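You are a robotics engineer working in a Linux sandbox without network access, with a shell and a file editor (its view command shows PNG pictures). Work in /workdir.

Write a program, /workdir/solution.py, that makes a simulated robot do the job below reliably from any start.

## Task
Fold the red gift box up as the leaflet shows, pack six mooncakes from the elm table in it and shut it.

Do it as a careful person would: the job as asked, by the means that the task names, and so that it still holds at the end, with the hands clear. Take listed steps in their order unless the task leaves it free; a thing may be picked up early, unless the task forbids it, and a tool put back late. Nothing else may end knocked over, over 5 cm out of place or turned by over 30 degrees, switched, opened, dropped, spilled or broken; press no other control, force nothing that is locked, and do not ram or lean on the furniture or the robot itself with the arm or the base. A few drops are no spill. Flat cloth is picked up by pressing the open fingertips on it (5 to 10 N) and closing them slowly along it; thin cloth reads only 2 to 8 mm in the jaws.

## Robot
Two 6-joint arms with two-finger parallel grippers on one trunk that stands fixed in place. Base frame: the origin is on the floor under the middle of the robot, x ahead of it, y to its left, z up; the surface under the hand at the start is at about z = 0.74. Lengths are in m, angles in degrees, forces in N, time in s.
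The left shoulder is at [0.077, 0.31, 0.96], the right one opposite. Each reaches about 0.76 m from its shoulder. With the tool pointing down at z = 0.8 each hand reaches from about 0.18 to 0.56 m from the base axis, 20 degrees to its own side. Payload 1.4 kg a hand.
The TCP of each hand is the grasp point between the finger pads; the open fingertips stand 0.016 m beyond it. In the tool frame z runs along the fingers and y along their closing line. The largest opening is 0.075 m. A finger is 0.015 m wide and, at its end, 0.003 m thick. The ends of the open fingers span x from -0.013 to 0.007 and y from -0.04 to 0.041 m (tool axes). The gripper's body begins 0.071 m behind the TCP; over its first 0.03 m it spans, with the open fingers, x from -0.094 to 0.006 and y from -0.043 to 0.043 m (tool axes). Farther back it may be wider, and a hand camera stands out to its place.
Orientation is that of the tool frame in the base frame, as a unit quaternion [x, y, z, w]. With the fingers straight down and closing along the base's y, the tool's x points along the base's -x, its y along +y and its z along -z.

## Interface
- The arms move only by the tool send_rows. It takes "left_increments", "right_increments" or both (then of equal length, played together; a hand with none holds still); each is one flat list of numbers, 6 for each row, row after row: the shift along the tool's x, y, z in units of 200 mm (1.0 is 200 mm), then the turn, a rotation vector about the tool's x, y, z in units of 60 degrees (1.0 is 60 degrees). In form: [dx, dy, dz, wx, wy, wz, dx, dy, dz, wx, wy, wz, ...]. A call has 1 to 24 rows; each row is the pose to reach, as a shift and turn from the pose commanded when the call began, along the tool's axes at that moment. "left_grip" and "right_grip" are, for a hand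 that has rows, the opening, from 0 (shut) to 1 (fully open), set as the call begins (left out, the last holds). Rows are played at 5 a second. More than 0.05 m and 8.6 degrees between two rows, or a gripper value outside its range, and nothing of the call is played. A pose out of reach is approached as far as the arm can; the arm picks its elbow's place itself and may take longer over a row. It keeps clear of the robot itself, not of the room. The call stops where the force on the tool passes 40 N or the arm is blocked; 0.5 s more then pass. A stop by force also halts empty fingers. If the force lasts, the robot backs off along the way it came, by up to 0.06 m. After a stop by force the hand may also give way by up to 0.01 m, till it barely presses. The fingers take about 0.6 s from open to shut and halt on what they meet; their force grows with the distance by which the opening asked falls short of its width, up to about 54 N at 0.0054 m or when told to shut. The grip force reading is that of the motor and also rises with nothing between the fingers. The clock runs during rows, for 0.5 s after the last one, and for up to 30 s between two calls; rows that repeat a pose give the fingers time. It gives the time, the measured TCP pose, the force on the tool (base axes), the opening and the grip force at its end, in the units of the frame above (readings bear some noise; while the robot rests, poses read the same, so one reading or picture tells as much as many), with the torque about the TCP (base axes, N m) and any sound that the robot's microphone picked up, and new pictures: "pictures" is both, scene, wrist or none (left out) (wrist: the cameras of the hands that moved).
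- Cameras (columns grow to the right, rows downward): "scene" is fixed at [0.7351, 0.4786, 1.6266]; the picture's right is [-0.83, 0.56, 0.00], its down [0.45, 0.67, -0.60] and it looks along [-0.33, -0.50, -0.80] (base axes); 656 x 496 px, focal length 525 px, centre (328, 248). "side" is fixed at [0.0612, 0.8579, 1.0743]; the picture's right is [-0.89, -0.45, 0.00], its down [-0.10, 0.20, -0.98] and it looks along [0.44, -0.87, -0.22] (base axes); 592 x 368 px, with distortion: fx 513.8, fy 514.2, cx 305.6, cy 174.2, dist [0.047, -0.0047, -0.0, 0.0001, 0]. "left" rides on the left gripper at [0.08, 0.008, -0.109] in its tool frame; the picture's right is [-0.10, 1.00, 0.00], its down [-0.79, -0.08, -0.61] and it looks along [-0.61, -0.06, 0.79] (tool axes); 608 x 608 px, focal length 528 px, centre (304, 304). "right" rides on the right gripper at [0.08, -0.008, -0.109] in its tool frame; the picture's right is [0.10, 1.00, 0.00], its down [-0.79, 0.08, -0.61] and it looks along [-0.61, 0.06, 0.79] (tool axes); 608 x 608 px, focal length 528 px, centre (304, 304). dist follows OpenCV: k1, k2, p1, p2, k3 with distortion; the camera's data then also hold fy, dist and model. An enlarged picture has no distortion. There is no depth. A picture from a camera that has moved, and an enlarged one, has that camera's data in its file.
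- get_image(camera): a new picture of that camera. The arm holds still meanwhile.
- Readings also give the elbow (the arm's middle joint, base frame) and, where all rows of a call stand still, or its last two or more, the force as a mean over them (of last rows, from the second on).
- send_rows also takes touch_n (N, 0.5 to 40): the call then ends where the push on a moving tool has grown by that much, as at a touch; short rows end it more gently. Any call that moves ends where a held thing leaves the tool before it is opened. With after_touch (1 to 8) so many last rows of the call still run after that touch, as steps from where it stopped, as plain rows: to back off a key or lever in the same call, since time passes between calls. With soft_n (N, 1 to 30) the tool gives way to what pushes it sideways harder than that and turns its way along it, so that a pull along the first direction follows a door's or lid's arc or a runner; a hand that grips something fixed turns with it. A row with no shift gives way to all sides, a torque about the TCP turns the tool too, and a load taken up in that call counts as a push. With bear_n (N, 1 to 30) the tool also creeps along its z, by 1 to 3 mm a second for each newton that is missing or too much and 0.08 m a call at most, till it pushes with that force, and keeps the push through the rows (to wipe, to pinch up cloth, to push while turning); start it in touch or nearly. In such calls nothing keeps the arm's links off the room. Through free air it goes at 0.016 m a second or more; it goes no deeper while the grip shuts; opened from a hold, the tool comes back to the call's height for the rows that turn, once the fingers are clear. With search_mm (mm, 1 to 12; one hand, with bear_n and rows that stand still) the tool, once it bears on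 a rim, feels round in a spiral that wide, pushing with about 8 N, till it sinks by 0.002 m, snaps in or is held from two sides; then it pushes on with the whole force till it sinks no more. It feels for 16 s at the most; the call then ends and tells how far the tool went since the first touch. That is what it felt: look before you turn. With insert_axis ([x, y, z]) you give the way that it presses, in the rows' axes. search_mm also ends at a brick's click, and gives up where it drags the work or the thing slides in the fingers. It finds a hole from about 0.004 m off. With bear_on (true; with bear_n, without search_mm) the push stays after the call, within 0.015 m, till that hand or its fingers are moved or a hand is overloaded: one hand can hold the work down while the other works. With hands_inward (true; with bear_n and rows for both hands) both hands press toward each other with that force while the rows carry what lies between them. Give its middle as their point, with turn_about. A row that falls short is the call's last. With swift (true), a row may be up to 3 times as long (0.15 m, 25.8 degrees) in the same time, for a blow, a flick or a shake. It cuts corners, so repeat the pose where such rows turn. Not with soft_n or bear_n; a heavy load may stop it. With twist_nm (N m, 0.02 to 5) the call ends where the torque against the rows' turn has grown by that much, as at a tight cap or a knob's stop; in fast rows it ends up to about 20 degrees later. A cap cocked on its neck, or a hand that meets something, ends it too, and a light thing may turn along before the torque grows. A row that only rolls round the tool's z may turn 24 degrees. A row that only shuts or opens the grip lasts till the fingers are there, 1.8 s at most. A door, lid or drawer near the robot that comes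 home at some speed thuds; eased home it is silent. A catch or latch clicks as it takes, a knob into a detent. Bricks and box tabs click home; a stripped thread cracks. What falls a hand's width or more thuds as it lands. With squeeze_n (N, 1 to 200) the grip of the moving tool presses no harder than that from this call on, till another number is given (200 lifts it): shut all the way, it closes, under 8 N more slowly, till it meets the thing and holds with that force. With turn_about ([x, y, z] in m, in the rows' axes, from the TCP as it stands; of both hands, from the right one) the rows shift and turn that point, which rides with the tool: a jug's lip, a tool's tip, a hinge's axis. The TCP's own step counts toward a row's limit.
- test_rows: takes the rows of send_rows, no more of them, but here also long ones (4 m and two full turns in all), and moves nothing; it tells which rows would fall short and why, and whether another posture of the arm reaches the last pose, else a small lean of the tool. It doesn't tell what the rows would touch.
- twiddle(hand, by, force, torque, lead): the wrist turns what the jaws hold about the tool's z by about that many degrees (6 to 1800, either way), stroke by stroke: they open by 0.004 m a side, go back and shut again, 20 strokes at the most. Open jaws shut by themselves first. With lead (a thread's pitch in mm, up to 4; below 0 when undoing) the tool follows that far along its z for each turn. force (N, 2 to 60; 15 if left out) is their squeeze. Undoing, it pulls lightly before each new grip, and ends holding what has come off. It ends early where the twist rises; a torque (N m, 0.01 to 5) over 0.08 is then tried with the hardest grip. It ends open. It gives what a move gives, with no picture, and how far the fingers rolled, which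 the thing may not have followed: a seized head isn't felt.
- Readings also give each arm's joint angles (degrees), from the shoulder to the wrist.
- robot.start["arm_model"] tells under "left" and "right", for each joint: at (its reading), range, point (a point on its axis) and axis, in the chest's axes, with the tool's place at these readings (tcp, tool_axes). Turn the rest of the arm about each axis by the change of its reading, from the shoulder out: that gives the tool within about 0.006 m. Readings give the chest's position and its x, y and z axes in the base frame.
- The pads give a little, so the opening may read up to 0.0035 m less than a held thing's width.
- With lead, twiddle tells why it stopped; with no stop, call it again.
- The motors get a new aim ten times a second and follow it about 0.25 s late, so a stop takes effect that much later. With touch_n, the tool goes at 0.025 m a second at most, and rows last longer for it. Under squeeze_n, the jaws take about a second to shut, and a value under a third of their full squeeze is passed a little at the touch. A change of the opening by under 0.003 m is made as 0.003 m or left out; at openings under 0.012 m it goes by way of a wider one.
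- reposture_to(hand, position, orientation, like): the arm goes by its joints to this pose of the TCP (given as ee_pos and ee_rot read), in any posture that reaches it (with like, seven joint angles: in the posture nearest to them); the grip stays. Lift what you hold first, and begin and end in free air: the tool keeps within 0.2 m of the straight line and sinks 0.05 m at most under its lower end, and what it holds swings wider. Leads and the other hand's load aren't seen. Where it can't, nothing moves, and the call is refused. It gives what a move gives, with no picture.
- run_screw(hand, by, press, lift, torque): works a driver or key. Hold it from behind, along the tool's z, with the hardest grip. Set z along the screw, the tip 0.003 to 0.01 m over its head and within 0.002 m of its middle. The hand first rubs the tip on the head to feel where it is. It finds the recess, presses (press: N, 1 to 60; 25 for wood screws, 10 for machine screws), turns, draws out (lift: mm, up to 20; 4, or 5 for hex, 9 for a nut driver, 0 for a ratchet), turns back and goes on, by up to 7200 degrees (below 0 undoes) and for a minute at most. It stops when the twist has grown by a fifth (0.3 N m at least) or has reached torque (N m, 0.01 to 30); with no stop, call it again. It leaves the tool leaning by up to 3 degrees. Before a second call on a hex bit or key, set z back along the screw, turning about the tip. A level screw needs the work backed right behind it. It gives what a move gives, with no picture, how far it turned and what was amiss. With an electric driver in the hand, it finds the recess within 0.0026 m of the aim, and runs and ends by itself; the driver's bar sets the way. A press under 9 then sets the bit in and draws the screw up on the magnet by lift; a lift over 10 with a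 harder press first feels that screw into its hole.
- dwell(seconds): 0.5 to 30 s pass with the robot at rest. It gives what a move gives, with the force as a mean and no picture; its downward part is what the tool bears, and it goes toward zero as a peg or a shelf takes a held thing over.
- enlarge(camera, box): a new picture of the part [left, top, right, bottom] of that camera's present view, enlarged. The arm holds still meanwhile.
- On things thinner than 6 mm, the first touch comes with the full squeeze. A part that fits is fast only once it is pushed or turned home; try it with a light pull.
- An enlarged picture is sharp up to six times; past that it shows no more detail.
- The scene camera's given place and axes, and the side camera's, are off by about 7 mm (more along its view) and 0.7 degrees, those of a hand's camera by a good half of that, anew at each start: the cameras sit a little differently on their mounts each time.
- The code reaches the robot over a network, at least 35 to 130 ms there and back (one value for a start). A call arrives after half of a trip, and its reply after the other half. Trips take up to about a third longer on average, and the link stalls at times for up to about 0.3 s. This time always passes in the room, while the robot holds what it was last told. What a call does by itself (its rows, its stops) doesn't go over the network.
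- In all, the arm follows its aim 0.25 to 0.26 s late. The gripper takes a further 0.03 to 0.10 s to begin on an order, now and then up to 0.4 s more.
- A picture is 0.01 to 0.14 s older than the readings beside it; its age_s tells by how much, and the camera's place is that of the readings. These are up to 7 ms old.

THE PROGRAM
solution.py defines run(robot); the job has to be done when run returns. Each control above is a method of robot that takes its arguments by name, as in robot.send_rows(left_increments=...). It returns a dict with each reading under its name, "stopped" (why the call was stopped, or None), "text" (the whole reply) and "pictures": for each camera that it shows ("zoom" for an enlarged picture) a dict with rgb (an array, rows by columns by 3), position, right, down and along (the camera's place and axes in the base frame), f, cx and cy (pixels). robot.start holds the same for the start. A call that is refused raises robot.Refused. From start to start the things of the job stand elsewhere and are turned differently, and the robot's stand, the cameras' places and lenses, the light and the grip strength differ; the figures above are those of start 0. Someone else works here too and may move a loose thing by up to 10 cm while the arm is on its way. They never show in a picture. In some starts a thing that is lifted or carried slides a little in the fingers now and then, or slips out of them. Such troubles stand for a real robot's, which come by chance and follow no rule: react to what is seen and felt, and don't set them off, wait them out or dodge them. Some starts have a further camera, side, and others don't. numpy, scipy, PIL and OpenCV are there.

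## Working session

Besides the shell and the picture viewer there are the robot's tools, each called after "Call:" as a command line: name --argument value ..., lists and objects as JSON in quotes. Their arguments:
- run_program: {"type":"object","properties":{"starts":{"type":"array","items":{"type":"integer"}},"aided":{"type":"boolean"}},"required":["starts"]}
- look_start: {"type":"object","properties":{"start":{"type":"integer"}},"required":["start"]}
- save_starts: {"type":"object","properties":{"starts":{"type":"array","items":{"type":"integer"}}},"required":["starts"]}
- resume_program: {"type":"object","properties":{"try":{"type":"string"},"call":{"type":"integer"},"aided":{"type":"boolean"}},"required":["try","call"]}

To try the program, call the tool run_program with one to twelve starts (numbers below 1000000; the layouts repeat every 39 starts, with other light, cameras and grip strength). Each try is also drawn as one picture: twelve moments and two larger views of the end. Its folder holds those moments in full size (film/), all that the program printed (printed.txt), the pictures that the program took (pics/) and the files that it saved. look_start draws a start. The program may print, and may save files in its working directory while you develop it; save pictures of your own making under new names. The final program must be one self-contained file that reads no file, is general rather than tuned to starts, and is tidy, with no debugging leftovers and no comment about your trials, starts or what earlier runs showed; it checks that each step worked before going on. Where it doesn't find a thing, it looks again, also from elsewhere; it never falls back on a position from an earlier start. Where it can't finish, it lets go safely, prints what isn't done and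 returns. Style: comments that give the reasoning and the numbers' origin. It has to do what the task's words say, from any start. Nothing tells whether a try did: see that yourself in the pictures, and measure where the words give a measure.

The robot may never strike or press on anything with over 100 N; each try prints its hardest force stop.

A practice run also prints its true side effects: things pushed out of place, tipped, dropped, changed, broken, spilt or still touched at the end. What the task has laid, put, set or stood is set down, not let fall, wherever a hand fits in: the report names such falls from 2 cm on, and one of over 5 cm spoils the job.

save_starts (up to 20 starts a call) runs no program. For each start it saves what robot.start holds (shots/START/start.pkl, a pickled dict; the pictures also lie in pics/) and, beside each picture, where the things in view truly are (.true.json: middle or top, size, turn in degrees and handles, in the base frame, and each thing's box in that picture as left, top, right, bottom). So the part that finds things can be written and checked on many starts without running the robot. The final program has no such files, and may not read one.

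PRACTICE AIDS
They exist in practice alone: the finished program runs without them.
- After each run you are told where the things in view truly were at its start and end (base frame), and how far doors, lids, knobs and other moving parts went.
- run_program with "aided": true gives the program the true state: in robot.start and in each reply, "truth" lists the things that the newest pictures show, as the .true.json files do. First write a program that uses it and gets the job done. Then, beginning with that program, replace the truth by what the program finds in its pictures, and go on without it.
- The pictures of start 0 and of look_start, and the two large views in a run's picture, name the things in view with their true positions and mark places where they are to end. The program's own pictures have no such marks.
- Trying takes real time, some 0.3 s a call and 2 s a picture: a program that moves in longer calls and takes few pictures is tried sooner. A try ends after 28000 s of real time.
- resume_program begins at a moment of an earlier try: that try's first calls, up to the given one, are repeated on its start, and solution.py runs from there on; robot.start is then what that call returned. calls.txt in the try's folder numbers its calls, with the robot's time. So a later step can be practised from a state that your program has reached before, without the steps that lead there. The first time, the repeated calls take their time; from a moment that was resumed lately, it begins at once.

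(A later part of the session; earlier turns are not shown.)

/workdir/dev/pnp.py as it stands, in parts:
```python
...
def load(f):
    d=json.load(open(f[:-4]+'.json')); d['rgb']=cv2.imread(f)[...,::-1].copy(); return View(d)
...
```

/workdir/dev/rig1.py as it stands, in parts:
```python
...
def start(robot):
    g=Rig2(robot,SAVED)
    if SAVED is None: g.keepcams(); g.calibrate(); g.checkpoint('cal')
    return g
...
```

```bash
cd /workdir && cat dev/study.txt | head -70; cat dev/x.sh dev/y.sh dev/last.sh dev/dog.py dev/mont.py dev/off.py; ls runs | tail -20; cat shots/4/*/000_scene.true.json 2>/dev/null | head -c 2500 || ls shots/4
```

```text
x y yaw | nearlift L R | nearover L R | far L R | ears L: fn ff bn bf | R: fn ff bn bf | front lid wingN wingF flap
0.36 -0.05 150 |  10   3 | -20   3 | -20  10 |  10  10   3 -20 | -20  -3 -10   9 |  10  -4  -5   5   5
0.36 -0.05 165 |  10  10 | -16  10 |  10   3 |  10  10   5 -20 |  -8 -20   6  10 |  10  -1  -4   2  10
0.36 -0.05 180 |  10   9 |   4   4 |  10   1 |  10  10  -1 -20 |  10 -20  10  10 |   7  10  -9 -12  10
0.36 -0.05 195 |  10   8 |  10  -6 |  10   1 |  -2  10 -20 -20 |  10 -20  10  10 |  -8  10  -3 -14  10
0.36 -0.05 210 |   4   9 |   4 -13 |  10  -6 | -20  -3 -20 -20 |   3   6  10  10 | -20  10 -11 -20  10
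0.36  0.02 150 |  10   4 | -16   4 |  10  10 |  10  10   3 -20 | -20 -20 -20   0 |  10  -3  -5   5   2
0.36  0.02 165 |  10  10 |  -7  10 |  10   5 |  10  10  10 -20 | -20 -20   3  10 |  10   1  -1   5   8
0.36  0.02 180 |  10  10 |   4   4 |  10   0 |  10  10   4 -20 |   1 -20  10  10 |  10  10   1  -5  10
0.36  0.02 195 |  10  10 |  10 -13 |  10   1 |   6  10 -10 -20 |   5 -20  10  10 |   7  10  -1 -14  10
0.36  0.02 210 |   3  10 |   3 -20 |  10 -13 | -12   5 -20 -20 |   3 -20  10  10 |  -4  10 -11 -20  10
0.36  0.09 150 |   9  -4 | -10  -4 |  10  10 |  10  10   3  10 | -20 -20 -20  -7 |  10  -2  -5   5   1
0.36  0.09 165 |   5   9 |  -6   9 |  10   3 |  10  10  10   5 | -20 -20 -12   7 |  10   3  -1   5   8
0.36  0.09 180 |   6  10 |   3   2 |  10  -5 |  10  10  10   3 | -20 -20  10   3 |   8  10   5  -5  10
0.36  0.09 195 |   9  10 |   9 -20 |  10   1 |   6  10   1   7 |   5 -20  10 -20 |   5  10   5 -14  10
0.36  0.09 210 |   3  10 |   3 -20 |  10 -20 |   0  10 -20   1 |   3 -20  10 -20 |   1  10 -12 -20  10
0.42 -0.05 150 |  10  10 | -20  10 | -20   9 |  10 -20  10 -20 | -20 -20  -2  10 |  10   2   5   5   6
0.42 -0.05 165 |  10  10 | -20   9 | -20  -2 |  10 -20  10 -20 |  -2 -20  10  10 |  10   9   8  -5  10
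0.42 -0.05 180 |  10  10 | -20 -15 |  10   1 |  10 -20 -20 -20 |  10 -20  10  10 |   6  10   5 -14  10
0.42 -0.05 195 |  10  10 |  10 -20 |  10   0 |   0   4 -20 -20 |  10 -20  10  10 | -15  10 -11 -20  10
0.42 -0.05 210 |  10  10 |  10 -20 |  10 -20 | -20   0 -20 -20 |  10 -20  10  10 | -20  10 -12 -20  10
0.42  0.02 150 |  10  10 | -20  10 | -20   7 |  10   8  10 -20 | -20 -20 -20   3 |  10   4   5   5   5
0.42  0.02 165 |  10  10 | -20  10 |  -1  -5 |  10  10  10 -20 | -20 -20   4  10 |  10   9   8  -5  10
0.42  0.02 180 |  10  10 | -20 -20 |  10   1 |  10  10  10 -20 |   7 -20  10 -20 |  10  10   5 -15  10
0.42  0.02 195 |  10  10 |  10 -20 |  10 -20 |  10  10  -4 -20 |  10 -20  10 -20 |   4  10  -6 -20  10
0.42  0.02 210 |  10  10 |  10 -20 |  10 -20 |  -8   8 -20 -20 |  10 -20  10 -20 |  -6  10 -12 -20  10
0.42  0.09 150 |  10   8 | -20   8 |   3  10 |  10  10  10  10 | -20 -20 -20  -4 |  10   7   5   5   3
0.42  0.09 165 |  10  10 | -16  10 |  10  -1 |  10  10  10 -20 | -20 -20  -9 -20 |  10  10   8  -5   8
0.42  0.09 180 |  10  10 | -11 -20 |  10  -4 |  10  10  10 -20 | -20 -20  10 -20 |  10  10   5 -20  10
0.42  0.09 195 |  10  10 |   6 -20 |  10 -20 |  10  10   2 -20 | -20 -20  10 -20 |  10  10  -3 -20  10
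0.42  0.09 210 |  10  10 |  10 -20 |  10 -20 |   6  10 -12 -20 |  10 -20  10 -20 |   4  10 -14 -20  10
0.48 -0.05 150 |  10  10 | -20  10 | -20  -2 |  10 -20   9 -20 | -20 -20  -2   9 | -20   8   8  -5  10
0.48 -0.05 165 |  10  10 | -20 -20 | -20  -1 |  10 -20 -20 -20 | -20 -20  10 -20 |  10  10   5 -20  10
0.48 -0.05 180 |  10  10 | -20 -20 | -20  -4 |  10 -20 -20 -20 |  10 -20  10 -20 | -20  10   1 -20  10
0.48 -0.05 195 |  10  10 | -20 -20 |  10 -20 |   1 -20 -20 -20 |  10 -20  10 -20 | -20  10 -12 -20  10
0.48 -0.05 210 |   9  10 |   9 -20 |  10 -20 | -20 -20 -20 -20 |  10 -20  10 -20 | -20 -20 -20 -20  10
0.48  0.02 150 |  10  10 | -20  10 | -20   3 |  10 -20  10 -20 | -20 -20 -16 -20 | -20  10   7  -1   5
0.48  0.02 165 |  10  10 | -20 -20 | -20  -5 |  10 -20  10 -20 | -20 -20   4 -20 |  10  10   5 -20  10
0.48  0.02 180 |  10  10 | -20 -20 |  -1 -20 |  10 -20  10 -20 | -20 -20  10 -20 |  10  10   5 -20  10
0.48  0.02 195 |  10  10 | -20 -20 |  10 -20 |  10 -20 -20 -20 |   9 -20  10 -20 |  -5  10 -12 -20  10
0.48  0.02 210 |  10  10 |  10 -20 |  10 -20 |  -6   6 -20 -20 |  10 -20  10 -20 | -13 -20 -14 -20  10
0.48  0.09 150 |  10 -20 | -20 -20 | -20   7 |  10 -20  10 -20 | -20 -20 -20 -20 |  10  10   5   5   5
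0.48  0.09 165 |  10   9 | -20 -20 | -20  -4 |  10   9  10 -20 | -20 -20  -3 -20 |  10  10   5 -20  10
0.48  0.09 180 |  10  10 | -20 -20 |  -1 -20 |  10   9  10 -20 | -20 -20  10 -20 |  10  10   5 -20  10
0.48  0.09 195 |  10  10 | -20 -20 |  10 -20 |  10   8   7 -20 | -20 -20  10 -20 |  10  10  -8 -20  10
0.48  0.09 210 |  10  10 |  10 -20 |  10 -20 |   5  10 -20 -20 | -20 -20  10 -20 |  -5 -20 -14 -20  10
#!/bin/bash
# x.sh experiment.py [checkpoint.pkl] -> solution.py
cd /workdir
if [ -n "$2" ]; then python3 -c "print('SAVED=',open('$2','rb').read())" > /tmp/saved.py; else echo "SAVED=None" > /tmp/saved.py; fi
dev/mk.sh dev/core.py dev/model.py dev/shape.py dev/vis.py dev/est.py dev/flat.py /tmp/saved.py dev/rig0.py dev/rig1.py dev/rig2.py $1
#!/bin/bash
# y.sh experiment.py runNumber call
cd /workdir
python3 - "$2" "$3" <<'P'
import sys,glob,pickle,re
d=glob.glob('runs/%03d_*'%int(sys.argv[1]))[0]; n=int(sys.argv[2])
cps=glob.glob(d+'/cp_*.pkl')
if cps: cp=pickle.load(open(cps[0],'rb'))
else: cp=pickle.loads(eval(re.search(r'^SAVED= ?(.*)$',open(d+'/solution.py').read(),re.M).group(1)))
e=[e for e in pickle.load(open(d+'/log.pkl','rb')) if e['n']==n][0]
cp['h']=e['cmd']; cp['n']=n
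cp.update({k:e[k] for k in('B','rest','now') if k in e})
pickle.dump(cp,open('/tmp/cp.pkl','wb')); print(d)
P
dev/x.sh "$1" /tmp/cp.pkl
#!/bin/bash
# show out.txt of the newest run and a montage of its pictures matching pattern $1
cd /workdir; d=$(ls -d runs/* | sort -V | tail -1); echo $d; cat $d/out.txt | sed 's/np.float64//g' | cut -c1-220; tail -5 $d/printed.txt
rm -f view/a.png; f=$(ls $d/pics/*.png | grep -v /000_ | grep -E "${1:-.}")
[ -n "$f" ] && python3 dev/mont.py view/a.png ${2:-4} ${3:-480} $f
import threading as _th, time as _tm, os as _os, sys as _sys, faulthandler as _fh
def _dog(limit):
    t0=_tm.time()
    while True:
        _tm.sleep(5)
        if _tm.time()-t0>limit or _tm.process_time()>max(120,limit/6):
            with open('dog.txt','w') as f: _fh.dump_traceback(f)
            _os._exit(1)
_th.Thread(target=_dog,args=(LIMIT,),daemon=True).start()
import sys
from PIL import Image, ImageDraw
def mont(files,out,cols,w=None,labels=None):
    ims=[Image.open(f).convert('RGB') if isinstance(f,str) else f for f in files]
    if w: ims=[i.resize((w,int(i.height*w/i.width)),Image.LANCZOS) for i in ims]
    W=max(i.width for i in ims);H=max(i.height for i in ims)
    rows=(len(ims)+cols-1)//cols
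    M=Image.new('RGB',(W*cols,H*rows))
    d=ImageDraw.Draw(M)
    for k,i in enumerate(ims):
        M.paste(i,((k%cols)*W,(k//cols)*H))
        l=labels[k] if labels else (files[k][-32:] if isinstance(files[k],str) else str(k))
        d.text(((k%cols)*W+3,(k//cols)*H+3),l,fill=(255,255,0))
    M.save(out)
if __name__=='__main__':
    mont(sys.argv[4:],sys.argv[1],int(sys.argv[2]),int(sys.argv[3]) or None)
# offline Cell for reach studies
import pickle,sys,time
SAVED=None
for f in 'core model shape vis est flat rig0 rig1 rig2 sk'.split(): exec(open('/workdir/dev/%s.py'%f).read())
class R_: pass
def offline(n=32):
    r=R_(); r.start=pickle.load(open('/workdir/shots/%d/start.pkl'%n,'rb'))
    import os; os.chdir('/tmp'); g=Cell(r); os.chdir('/workdir'); g.cache={}; g.rest={}; g.things=np.zeros((0,4)); g.b=Belief(); g.out=sys.stdout
    return g
def place(g,x,y,yaw): g.B=pose(turn(Z,yaw),[x,y,.74])
079_start32
080_start32
081_start32
082_start32
083_start32
084_start32
085_start32
086_start32
087_start23
087_start30
087_start35
087_start36
087_start37
087_start4
088_start23
088_start30
088_start35
088_start36
088_start37
088_start4
{"time_s": 0.0, "things": [{"name": "red gift box", "centre": [0.331, -0.004, 0.741], "size": [0.193, 0.148, 0.003], "yaw": -150.0, "tilt": 0, "foot_top_z": [0.74, 0.743], "box": [316, 246, 444, 341]}, {"name": "mooncake", "centre": [0.464, 0.241, 0.753], "size": [0.048, 0.048, 0.026], "yaw": 18.0, "tilt": 0, "foot_top_z": [0.74, 0.766], "box": [514, 254, 542, 281]}, {"name": "red gift box inside", "top": [0.332, -0.005, 0.743], "size": [0.166, 0.111], "yaw": -150.0}, {"name": "mooncake", "centre": [0.394, -0.388, 0.753], "size": [0.048, 0.048, 0.026], "yaw": -14.0, "tilt": 0, "foot_top_z": [0.74, 0.766], "box": [195, 427, 229, 463]}, {"name":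 "mooncake", "centre": [0.318, 0.231, 0.753], "size": [0.048, 0.048, 0.026], "yaw": -89.0, "tilt": 0, "foot_top_z": [0.74, 0.766], "box": [454, 212, 479, 236]}, {"name": "mooncake", "centre": [0.323, -0.401, 0.753], "size": [0.048, 0.048, 0.026], "yaw": -1.0, "tilt": 0, "foot_top_z": [0.74, 0.766], "box": [165, 397, 198, 430]}, {"name": "mooncake", "centre": [0.256, -0.248, 0.753], "size": [0.048, 0.048, 0.026], "yaw": -44.0, "tilt": 0, "foot_top_z": [0.74, 0.766], "box": [229, 316, 258, 346]}, {"name": "mooncake", "centre": [0.386, 0.26, 0.753], "size": [0.048, 0.048, 0.026], "yaw": -10.0, "tilt": 0, "foot_top_z": [0.74, 0.766], "box": [489, 226, 516, 250]}, {"name": "red gift box wall top", "centre": [0.272, 0.099, 0.741], "moves": "turns", "axis": [0.87, 0.5, 0.0], "pivot": [0.274, 0.096, 0.741], "now": -0.0, "shut_open": [90.0, 0.0], "box": [355, 230, 449, 260]}, {"name": "red gift box inner wall", "centre": [0.261, 0.12, 0.741], "handles": [[0.255, 0.13, 0.741]], "moves": "turns", "axis": [0.87, 0.5, 0.0], "pivot": [0.271, 0.102, 0.741], "now": 0.0, "shut_open": [90.0, 0.0], "box": [356, 217, 452, 257]}, {"name": "red gift box front wall", "centre": [0.284, 0.079, 0.741], "moves": "turns", "axis": [0.87, 0.5, 0.0], "pivot": [0.295, 0.061, 0.741], "now": -0.0, "shut_open": [90.0, 0.0], "box": [346, 231, 450, 276]}, {"name": "red gift box left front ear", "centre": [0.385, 0.138, 0.741], "handles": [[0.368, 0.151, 0.741]], "moves": "turns", "axis": [0.87, 0.5, 0.0], "pivot": [0.398, 0.116, 0.741], "now": 0.0, "shut_open": [90.0, 0.0], "box": [445, 257, 468, 284]}, {"name": "red gift box right back ear", "centre": [0.277, -0.143, 0.741], "handles": [[0.289, -0.156, 0.741]], "moves": "turns", "axis": [-0.87, -0.5, 0.0], "pivot": [0.265, -0.124, 0.741], "now": 0.0, "shut_open":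 [90.0, 0.0], "box": [290, 297, 315, 325]
```

```bash
cd /workdir && ls shots/4 shots/4/pics; python3 dev/mont.py view/a.png 3 640 shots/4/pics/000_scene.png shots/23/pics/000_scene.png shots/36/pics/000_scene.png shots/35/pics/000_scene.png shots/11/pics/000_scene.png shots/17/pics/000_scene.png; python3 - <<'P'
import pickle
s=pickle.load(open('shots/4/start.pkl','rb'))
print(s.keys()); print({k:(v if k!='rgb' else v.shape) for k,v in s['pictures']['scene'].items()})
print(s['arm_model'])
P
```

```text
shots/4:
pics
start.pkl

shots/4/pics:
000_left.json
000_left.png
000_left.true.json
000_right.json
000_right.png
000_right.true.json
000_scene.json
000_scene.png
000_scene.true.json
000_side.json
000_side.png
000_side.true.json
dict_keys(['stopped', 'text', 'time', 'left_ee_pos', 'left_ee_rot', 'left_ft_force', 'left_wrist_torque', 'left_width', 'left_grasp_force', 'left_joint angles', 'left_elbow', 'right_ee_pos', 'right_ee_rot', 'right_ft_force', 'right_wrist_torque', 'right_width', 'right_grasp_force', 'right_joint angles', 'right_elbow', 'chest position', 'chest axes', 'pictures', 'arm_model'])
{'position': array([ 0.7293, -0.4245,  1.5512]), 'right': array([0.6031, 0.7977, 0.    ]), 'down': array([ 0.6153, -0.4652, -0.6364]), 'along': array([-0.5077,  0.3838, -0.7713]), 'f': 549.6, 'cx': 328.0, 'cy': 248.0, 'age_s': 0.019, 'rgb': (496, 656, 3)}
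{'left': {'at': [31.08, 15.87, 0.0, 82.99, 81.15, 89.65, 30.98], 'range': [[-148.0, 173.0], [-88.0, 118.0], [0.0, 0.0], [2.0, 175.0], [-88.0, 88.0], [2.0, 178.0], [-118.0, 118.0]], 'point': [[0.06, 0.3, -0.0409], [0.0771, 0.2897, 0.0], [0.0771, 0.2897, 0.0], [0.139, 0.2524, 0.2539], [0.3542, 0.1227, 0.2755], [0.388, 0.1023, 0.2015], [0.3541, 0.1225, 0.1662]], 'axis': [[0.0, 0.0, -1.0], [0.5162, 0.8565, 0.0], [0.0, 0.0, 0.0], [0.5162, 0.8565, 0.0], [0.5162, 0.8565, 0.0], [0.8565, -0.5162, -0.0002], [0.0033, 0.0051, 1.0]], 'slides': [False, False, False, False, False, False, False], 'tcp': [0.3096, 0.1219, 0.0353], 'tool_axes': [[-1.0, 0.0018, 0.0033], [0.0018, 1.0, -0.0051], [-0.0033, -0.0051, -1.0]]}, 'right': {'at': [30.02, 14.42, 0.0, 81.23, 84.46, 89.78, 29.89], 'range': [[-148.0, 173.0], [-88.0, 118.0], [0.0, 0.0], [2.0, 175.0], [-88.0, 88.0], [2.0, 178.0], [-118.0, 118.0]], 'point': [[0.06, -0.3, -0.0409], [0.0773, -0.29, 0.0], [0.0773, -0.29, 0.0], [0.1342, -0.2571, 0.2557], [0.3504, -0.1322, 0.2913], [0.3845, -0.1125, 0.2172], [0.3502, -0.1322, 0.182]], 'axis': [[0.0, 0.0, 1.0], [-0.5003, 0.8658, 0.0], [0.0, 0.0, 0.0], [-0.5003, 0.8658, 0.0], [-0.5003, 0.8658, 0.0], [-0.8658, -0.5003, 0.0018], [-0.0035, 0.0024, -1.0]], 'slides': [False, False, False, False, False, False, False], 'tcp': [0.3057, -0.1319, 0.0512], 'tool_axes': [[-1.0, -0.0024, 0.0035], [-0.0024, 1.0, 0.0024], [-0.0035, 0.0024, -1.0]]}}
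```

View /workdir/view/a.png

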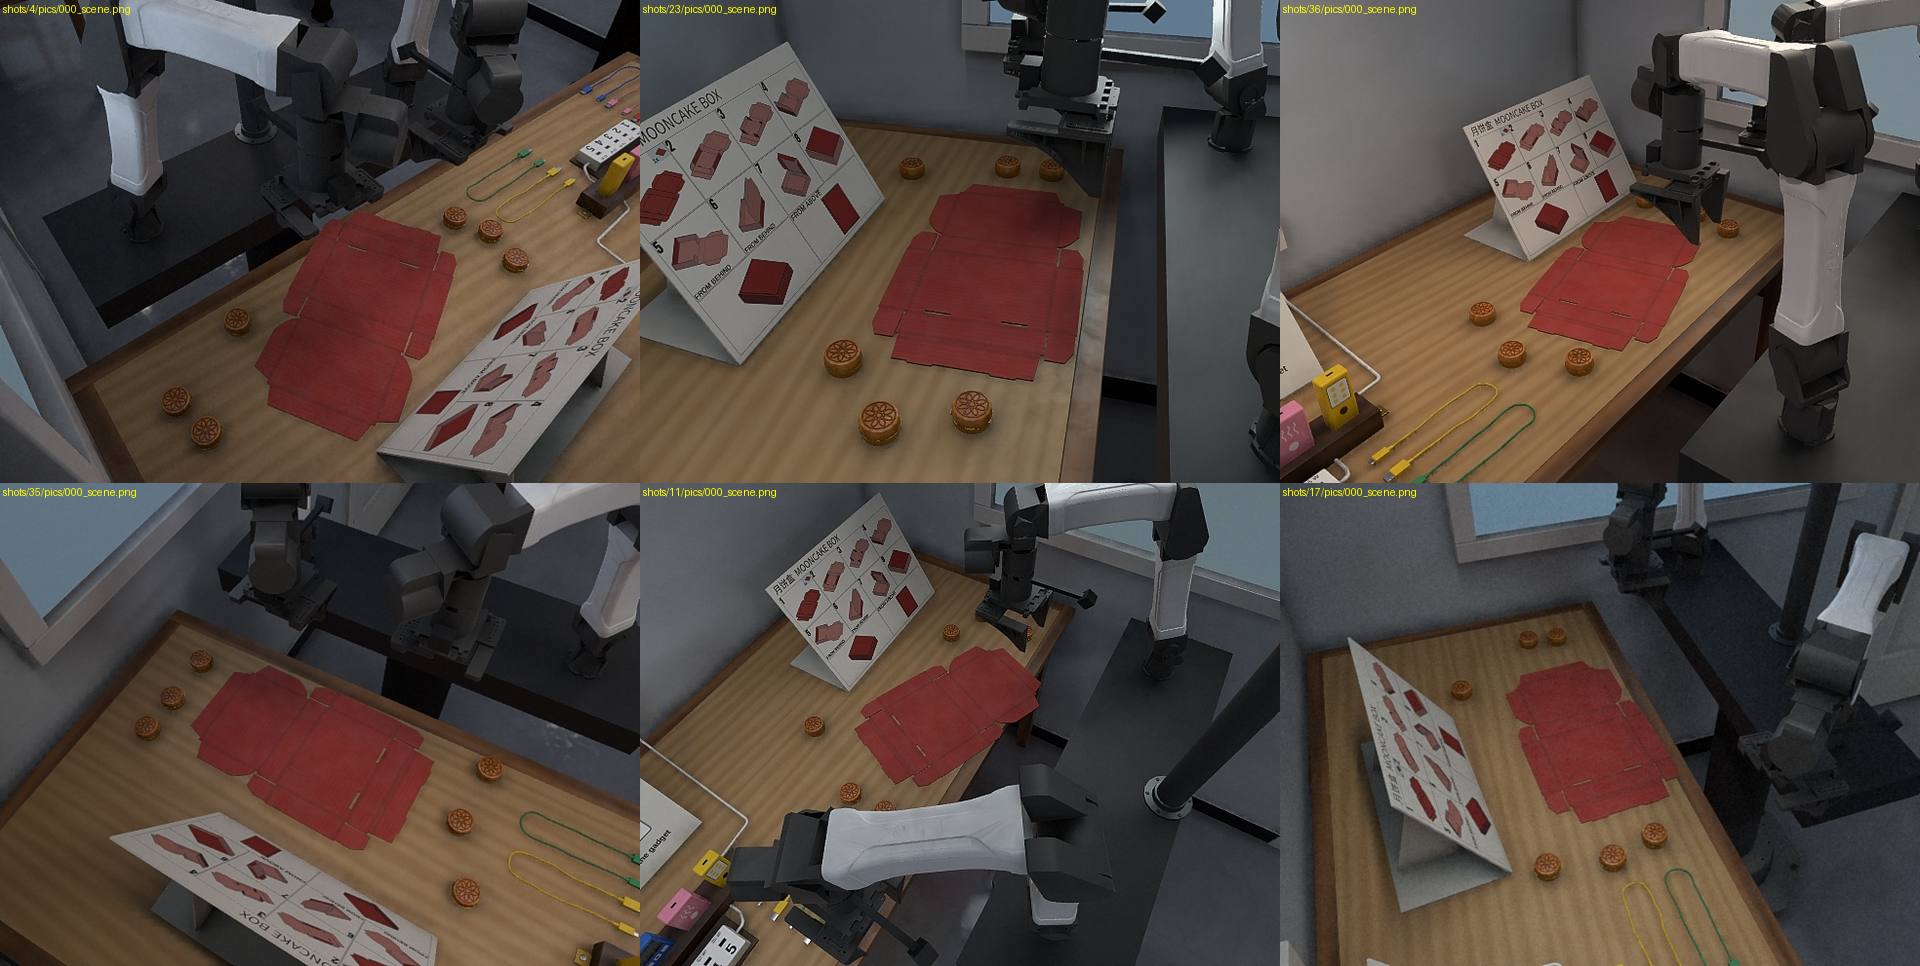

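```bash
cd /workdir && for r in 062 064 069 070 073 074 079 080 081 082 086; do echo $r $(ls runs/${r}_*/pics/*.png | grep -v /000_ | xargs -n1 basename | tr '\n' ' '); done; du -sh runs; df -h . | tail -1; nproc; free -g
```

```text
062 028_scene.png 057_left.png 057_scene.png 065_scene.png 076_left.png 076_scene.png 081_scene.png
064 087_scene.png 099_right.png 109_right.png 112_scene.png 124_left.png 133_left.png 136_scene.png 163_scene.png 167_left.png 168_left.png 169_left.png 170_left.png 171_left.png 173_left.png 174_left.png 175_left.png 176_left.png 177_left.png 178_left.png 181_left.png 184_scene.png 185_zoom.png
069 087_scene.png 088_scene.png 100_right.png 110_right.png 113_scene.png 125_left.png 134_left.png 137_scene.png 156_left.png 157_left.png 158_left.png 159_left.png 160_left.png 167_scene.png 168_zoom.png
070 168_scene.png 169_scene.png 174_left.png 175_left.png 176_left.png 177_left.png 179_left.png 181_left.png 183_left.png 187_left.png 191_left.png 193_left.png 194_left.png 196_left.png 197_left.png 199_left.png 200_left.png 203_left.png 205_scene.png 206_zoom.png
073 211_scene.png 219_left.png
074 220_left.png 221_scene.png 228_scene.png 242_right.png 247_scene.png 249_right.png 250_right.png 251_right.png 256_right.png 257_scene.png 259_right.png 260_right.png 261_right.png 262_scene.png
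079 231_scene.png 232_scene.png 238_left.png 243_left.png 247_left.png 252_left.png 255_scene.png 256_right.png 269_right.png 275_scene.png 276_right.png 278_right.png 279_right.png 280_right.png 284_right.png 286_scene.png 287_right.png 289_scene.png
080 276_scene.png 278_right.png 279_right.png 280_right.png 284_right.png 286_scene.png 288_right.png 289_right.png 290_right.png 294_right.png 295_scene.png 299_right.png 304_scene.png 312_scene.png 318_scene.png 319_zoom.png
081 322_scene.png 323_scene.png 330_right.png 340_scene.png 343_left.png 345_left.png 348_left.png 352_right.png 354_right.png 358_right.png 362_right.png 364_right.png 367_right.png 371_left.png 373_left.png 377_left.png 381_right.png 383_right.png 386_right.png 390_left.png 393_left.png 396_left.png 400_scene.png 401_zoom.png 415_left.png 415_scene.png 416_right.png 416_scene.png 417_left.png 417_scene.png 419_left.png 421_left.png 423_left.png 425_left.png 426_left.png 426_scene.png 428_left.png 428_scene.png 432_left.png 432_scene.png 434_scene.png 436_scene.png 437_zoom.png
082 402_scene.png 403_scene.png 420_left.png 420_scene.png 421_left.png 421_scene.png 422_right.png 422_scene.png 423_left.png 423_scene.png 425_left.png 427_left.png 429_left.png 431_left.png 433_left.png 433_scene.png 436_left.png 436_scene.png 438_scene.png 440_scene.png 441_zoom.png
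086 448_scene.png 451_left.png 451_scene.png 455_scene.png 457_scene.png 458_zoom.png
1.1G	runs
/dev/vda        252G  2.8G   79G   4% /
2
               total        used        free      shared  buff/cache   available
Mem:               3           0           3           0           0           3
Swap:              0           0           0
```

```bash
cd /workdir && python3 dev/mont.py view/a.png 4 490 runs/069*/pics/168_zoom.png runs/080*/pics/319_zoom.png runs/081*/pics/401_zoom.png runs/086*/pics/458_zoom.png runs/069*/pics/110_right.png runs/069*/pics/134_left.png runs/080*/pics/294_right.png runs/081*/pics/393_left.png; python3 -c "
from PIL import Image
import glob
print(Image.open(glob.glob('runs/080*/pics/319_zoom.png')[0]).size)"
```

```text
(656, 496)
```

View /workdir/view/a.png

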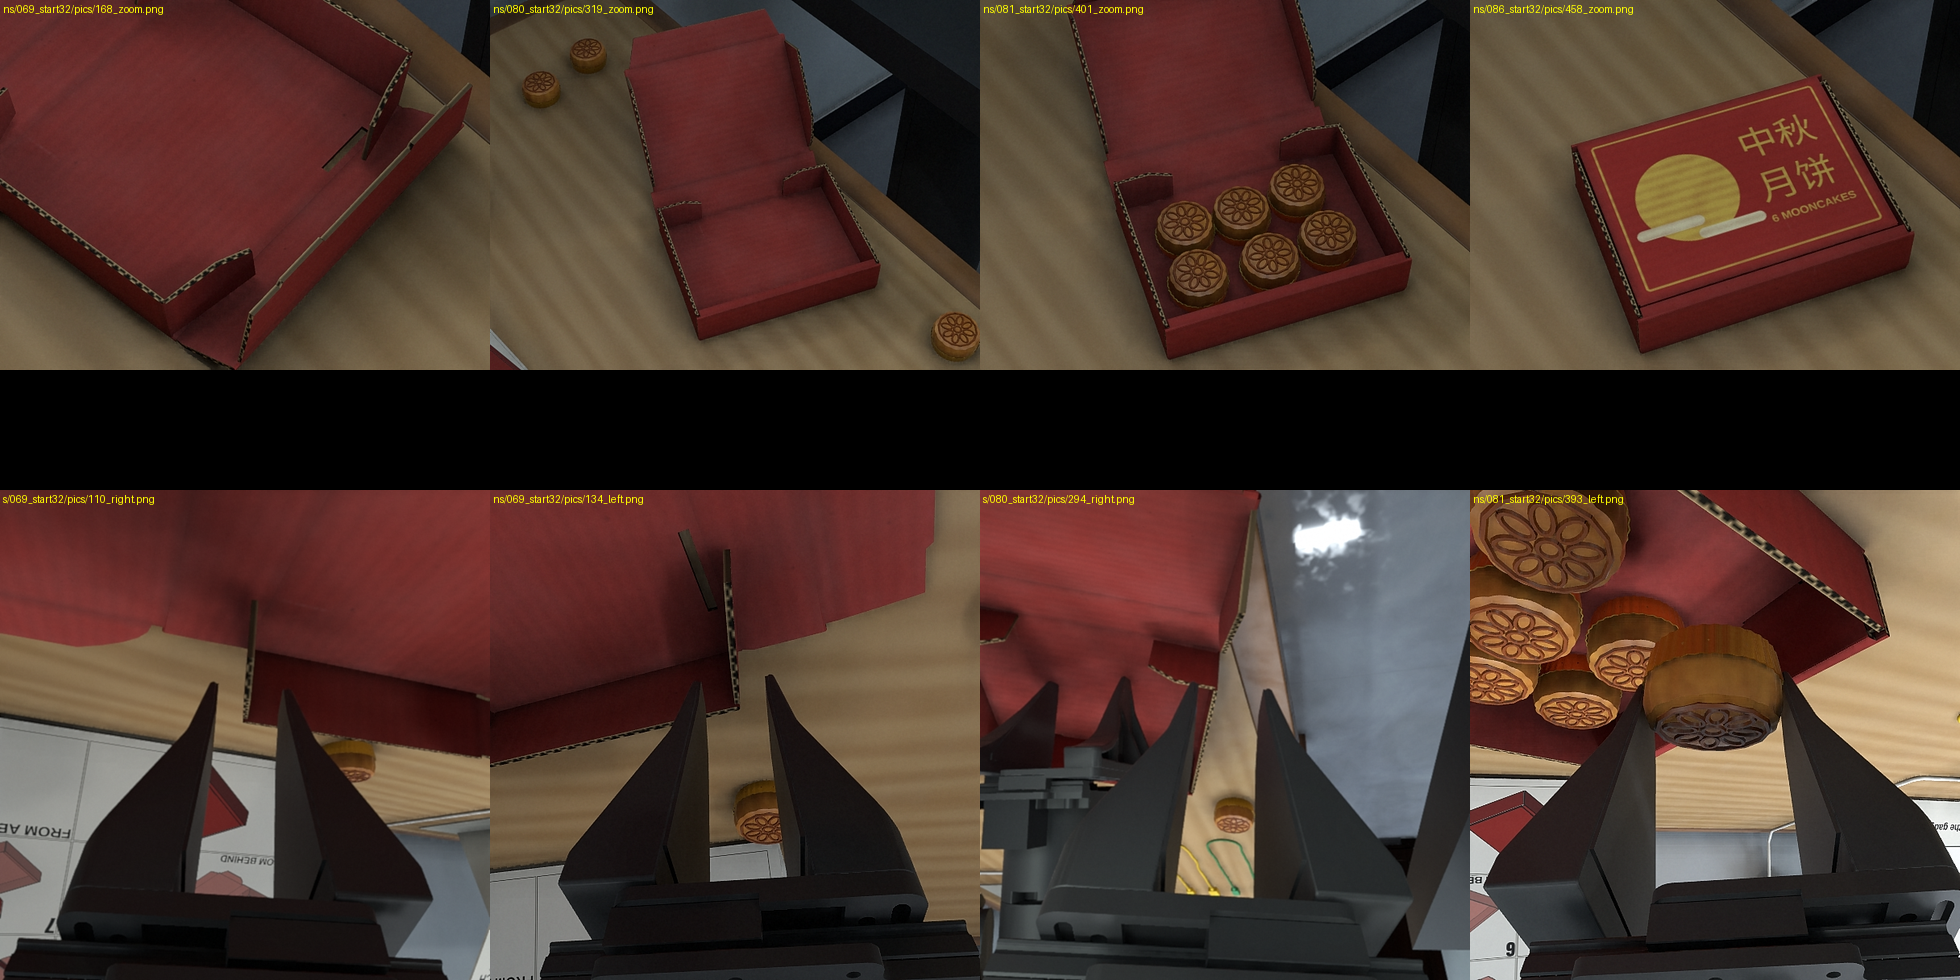

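```bash
cd /workdir && for r in 062 069; do echo "== $r"; cat runs/${r}_*/out.txt | sed 's/np.float64//g; s/  */ /g' | cut -c1-150 | awk 'NR>0' | grep -v checkpoint | head -48; done
```

```text
== 062
10 1.2 [(1.2, 'left', [(0, -0.095), 0, 0, 0]), (1.2, 'right', [(0, 0.2), 0, -30, 0])]
13 down l err [0, 1, 0] F [0, 0, -7] w 30 0 box [0, 1] 0 (1, 0) 
13 down r err [-1, 0, 1] F [0, 0, -7] w 31 0 box [0, 1] 0 (1, 0) 
14 dragged l err [-6, 2, 0] F [3, -1, -7] w 30 0 box [20, -16] 7 (1, 0) 
14 dragged r err [3, 1, 1] F [-1, -3, -7] w 31 0 box [20, -16] 7 (1, 0) 
15 up l err [1, -1, -2] F [0, 0, 1] w 30 0 box [20, -16] 7 (1, 0) 
15 up r err [2, 0, -3] F [0, 0, 1] w 31 0 box [20, -16] 7 (1, 0) 
18 sync [0.402, 0.053] -172 
18 0.0648 ((0.2505149896585991), 'left', [(30, 30), 0.03, -30, 1]) ((0.9186694348803967), 'right', [0, 35, 35, -90]) ((1.1447813602851462), 'right', [
20 stop r err [3, -1, -2] F [2, 1, -9] w 0 46 box [0, 0] 0 (1, 0) 
22 landed l err [1, 1, -3] F [-1, 0, -4] w 69 0 box [0, 0] 0 (1, 0) 
23 touch l err [-1, 0, -3] F [-4, 0, -2] w 70 2 box [-1, -1] -1 (1, 0) 
24 lift l err [-3, -2, 0] F [-3, 0, 1] w 60 2 box [-3, -2] -1 (10, 4) rs=2
25 lift l err [-7, 0, 2] F [-3, 1, -1] w 60 1 box [-3, -3] -1 (17, 7) rs=2
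26 lift l err [-8, -3, 1] F [-3, 1, -1] w 45 1 box [-5, -4] -2 (20, 8) ls=1 rs=3
27 lift l err [-13, -2, 4] F [-2, 1, -1] w 30 1 box [-13, -3] -2 (48, 21) ls=1 rs=2
28 lift l err [-7, -7, 1] F [-2, 1, -2] w 20 0 box [-22, -4] -3 (69, 30) bw=-1 ls=1 rs=2
29 lift l err [-4, -4, 1] F [-4, 2, -3] w 20 1 box [-21, -4] -2 (67, 29) ls=1 rs=2
30 pinch l err [-4, -2, 3] F [-2, 2, -3] w 2 60 box [-18, -5] -1 (62, 27) ls=3 rs=32
32 hop r err [0, 2, -4] F [0, 0, 1] w 0 46 box [-18, -5] -1 (62, 27) bw=-2 ls=3 rs=31
33 press r err [2, 1, 0] F [0, 0, -16] w 0 46 box [-17, -6] -1 (54, 33) bw=9 llw=4 ls=33 rs=24
34 raised l err [6, -4, -7] F [1, 0, 2] w 2 60 box [-28, -6] -1 (69, 45) bw=13 llw=8 ls=44 rs=24
36 off r err [2, 1, -3] F [0, 0, 1] w 0 46 box [-33, -5] -1 (74, 40) bw=4 llw=3 ls=25 lid=2 rs=28
38 lowered l err [-8, 5, 5] F [1, 1, -2] w 2 60 box [-10, 1] -1 (15, 8) bw=-1 fw=2 rs=76
39 over l err [-6, 0, 1] F [2, 1, -4] w 2 60 box [-14, -4] 0 (1, 0) ls=23 rbe=-6 rfe=-6 rs=141
41 back l err [-3, 3, 1] F [0, 0, 0] w 2 60 box [-6, -3] 0 (2, 2) bw=-1 fw=2 ls=23 rbe=-5 rfe=-3 rs=90
45 sync [0.407, 0.057] -172 rbe=-5 lid=2 rs=85 rfe=-3 fw=1 lfe=1 ls=23 llw=3
45 [((1.14), 'left', [0, 20, -1]), ((1.13), 'left', [0.045, 20, -1]), ((1.13), 'left', [-0.045, 0, -1]), ((1.11), 'left', [0.045, 35, -1])] ((1.4), ('
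47 pinned l err [-1, 1, -1] F [-1, 0, -8] w 66 0 box [0, 0] 0 (0, 0) fw=1 lfe=1 llw=1 ls=23
48 half l err [-2, 2, -1] F [-1, 0, -7] w 40 0 box [4, 0] 0 (0, 0) fw=1 lfe=1 llw=1 ls=23
49 up l err [-10, 4, 8] F [0, 0, -10] w 22 9 box [5, 0] 0 (0, 0) fw=1 lfe=1 llw=1 ls=39
50 reseat l err [-13, 4, 7] F [0, 0, -11] w 22 10 box [5, 0] 0 (0, 0) fw=1 lfe=1 llw=1 ls=39
51 up l err [-8, 4, 18] F [-2, 1, -14] w 10 17 box [5, 0] 0 (0, 0) fw=1 lfe=1 llw=1 ls=60
52 raised l err [-8, 4, 8] F [0, 0, -2] w 9 12 box [5, 0] 0 (0, 0) fw=1 lfe=1 llw=1 ls=64
53 pinch l err [-2, 3, 14] F [-1, 0, -4] w 2 25 box [-3, 0] 1 (1, 0) fw=1 lfe=1 llw=1 ls=88
54 over l err [-5, 8, 11] F [0, -1, -4] w 3 60 box [-19, 5] 0 (0, 0) lbe=-10 lfe=-10 ls=143 rs=85
56 back l err [-12, 10, 11] F [1, -1, -2] w 2 60 box [-14, 8] 0 (1, 0) lbe=-12 lfe=-12 llw=1 ls=91
57 SHORT ["row 1 (row 1: the arm can't take that pose from this posture; short by 0.0 m and 3.0 degrees)"]
58 real 263 cpu 6
== 069
61 sync [0.421, 0.051] -172 rbe=-5 lid=2 rs=85 rfe=-3 lfe=-12 ls=88 llw=1 lbe=-12
61 (1.2, 'left', [(0, -0.135), 0, 30, 0])
63 hold l err [-1, 1, -2] F [0, 0, -15] w 60 0 box [0, 0] 0 (1, 0) lfe=-12 ls=87 rfe=-3 rs=85
63 0.6844 (0.91, 'right', [0, 1, 18]) ((1.28), ('joints', 0))
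66 pinch r err [1, -1, 4] F [-1, -1, -3] w 2 60 box [1, 0] 0 (1, 1) bw=-1 lfe=-12 rbe=18 rs=86
67 turned r err [1, -4, 5] F [0, 0, -2] w 2 60 box [1, 0] 0 (1, 0) lfe=-12 rbe=130 rfe=-3 rs=83
71 off r err [2, 2, -1] F [0, 0, 1] w 22 0 box [1, 0] 0 (0, 0) lfe=-12 rbe=76 rfe=-3 rs=85
71 0.3825 (0.8200000000000001, 'right', [36, 1, 18]) ((1.11), ('joints', 4))
74 pinch r err [-4, 3, 1] F [0, 0, 0] w 2 60 box [-8, 0] 2 (1, 0) lbe=20 lfe=-12 llw=1 rfe=-3
75 turned r err [0, -11, 5] F [0, 1, -1] w 2 60 box [-8, 1] 2 (0, 0) lbe=129 lfe=-12 ls=85 rfe=-3
79 off r err [1, -1, -1] F [0, 0, 1] w 22 0 box [-8, 1] 2 (1, 0) lbe=76 lfe=-12 rbe=76 rfe=-3
82 sync [0.429, 0.051] -170 rbe=76 rs=85 rfe=-3 lfe=-12 ls=85 llw=1 lbe=76
82 (1.2, 'right', [(0, 0.19), 0, -30, 0])
84 hold r err [0, 1, -1] F [0, 0, -16] w 60 0 box [0, 0] 0 (1, 0) lbe=76 llw=1 ls=85 rbe=76
84 0.83 (0.83, 'left', [0, -1, 34]) ((1.28), ('joints', 1))
87 pinch l err [5, -2, 4] F [-1, 1, -4] w 2 60 box [2, 0] 0 (2, 1) bw=1 rfe=34 rs=86
88 turned l err [2, 1, 2] F [0, 0, -1] w 2 60 box [2, 0] 0 (1, 1) bw=-3 fw=1 llw=1 lid=2 rfe=129 rs=84
92 off l err [1, -3, -1] F [0, 0, 0] w 22 0 box [2, 0] 0 (1, 0) fw=1 llw=1 rfe=76 rs=85
92 0.97 (0.97, 'left', [12, -1, 0]) ((1.69), ('joints', 0))
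95 pinch l err [2, -1, 3] F [-1, 0, -1] w 2 60 box [1, 0] 0 (1, 0) bw=-1 fw=1 llw=1 ls=85 lid=1
96 turned l err [2, -3, 4] F [-1, 0, -1] w 2 60 box [1, 0] 0 (1, 0) fw=1 lfe=130 llw=1 ls=86
100 off l err [1, -2, -3] F [0, 0, 1] w 22 0 box [1, 0] 0 (1, 0) fw=1 lfe=77 llw=1 ls=87
102 sync [0.428, 0.051] -170 rbe=76 rs=85 rfe=76 fw=1 lfe=77 ls=87 llw=1 lbe=76
102 [((1.12), 'left', [12, 0.018, 30, -1]), ((1.12), 'left', [20, 0.018, 30, -1]), ((1.11), 'left', [12, 0, 30, -1]), ((1.11), 'left', [20, 0, 30, -1]
102 0.4578 (1.2, 'right', [(0, 0.04), 30, 60, 0])
105 hold r err [2, 4, -1] F [0, 0, -23] w 60 0 box [0, 0] 0 (0, 0) fw=1 lbe=76 lfe=77 ls=87 rbe=76 rfe=76 rs=85
107 landed l err [-1, 2, -1] F [0, 1, -5] w 69 0 box [0, 0] 0 (0, 0) fw=1 lbe=76 lfe=77 ls=87 rbe=76 rfe=76
108 touch l err [0, 1, -1] F [0, 5, -4] w 70 2 box [0, 0] 0 (0, 0) lbe=76 lfe=77 ls=87 rbe=76 rfe=76
109 lift l err [0, 2, -1] F [0, 4, 1] w 60 2 box [0, 1] 0 (0, 0) fw=8 iw=4 lbe=76 lfe=77 ls=87 rbe=76 rfe=76 wt=4
110 lift l err [-2, 5, 3] F [0, 4, 0] w 60 2 box [0, 1] 0 (0, 0) fw=13 iw=6 lbe=76 lfe=77 ls=87 rbe=76 rfe=76 wt=8
111 lift l err [-2, 6, 2] F [0, 4, 1] w 46 2 box [0, 1] 0 (0, 0) fw=16 iw=8 lbe=76 lfe=77 ls=87 rbe=76 rfe=76 wt=10
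112 lift l err [-2, 14, 5] F [0, 4, 0] w 30 1 box [0, 1] 0 (0, 0) fw=44 iw=10 lbe=76 lfe=80 ls=84 rbe=76 rfe=78 wt=11
113 lift l err [5, 5, -6] F [1, 2, 1] w 19 1 box [0, 1] 0 (0, 0) fw=60 iw=8 lbe=76 lfe=83 ls=82 rbe=76 rfe=82 wt=9
114 lift l err [4, 6, -1] F [-1, 3, -3] w 19 1 box [0, 1] 0 (0, 0) fw=62 iw=7 lbe=76 lfe=83 ls=81 rbe=76 rfe=82 wt=8
115 pinch l err [4, 2, -2] F [-1, 2, -1] w 2 61 box [0, 1] 0 (0, 0) fw=67 iw=5 lbe=76 lfe=84 ls=81 rbe=76 rfe=84 wt=6
116 low l err [5, -4, -13] F [3, -1, -1] w 2 60 box [0, 1] 0 (0, 0) fw=66 iw=12 lbe=76 lfe=84 ls=81 rbe=76 rfe=83 wt=11
119 over l err [10, -9, -25] F [3, 2, -7] w 2 60 box [-1, 18] 3 (1, 0) fw=39 iw=14 lbe=76 lfe=77 ls=81 rbe=76 rfe=76 rs=80 wt=64
120 over l err [12, 9, -47] F [2, 1, -7] w 2 60 box [-3, 48] 5 (15, 11) fw=11 iw=11 lbe=76 lfe=78 ls=81 rbe=76 rfe=78 rs=80 wt=112
121 over l err [11, 14, -45] F [2, 1, -5] w 2 60 box [-1, 46] 4 (14, 11) fw=10 iw=10 lbe=76 lfe=77 ls=81 rbe=76 rfe=76 rs=80 wt=112
122 over l err [10, 16, -30] F [1, -1, -3] w 2 60 box [4, 38] 1 (1, 0) fw=10 iw=9 lbe=76 lfe=77 ls=81 rbe=76 rfe=76 rs=80 wt=100
123 over l err [6, 12, -12] F [-1, -2, -3] w 2 60 box [3, 23] 0 (1, 1) fw=9 iw=9 lbe=76 lfe=77 ls=81 rbe=76 rfe=76 rs=80 wt=103
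125 eased l err [1, 0, -2] F [0, 0, 1] w 2 60 box [-3, 4] 0 (8, 2) fw=23 iw=3 lbe=76 lfe=77 ls=81 rbe=76 rfe=76 rs=80 wt=60
129 sync [0.432, 0.048] -170 rbe=76 rs=80 rfe=76 fw=23 wt=60 iw=3 lfe=77 ls=81 llw=1 lbe=76
130 real 382 cpu 10
```

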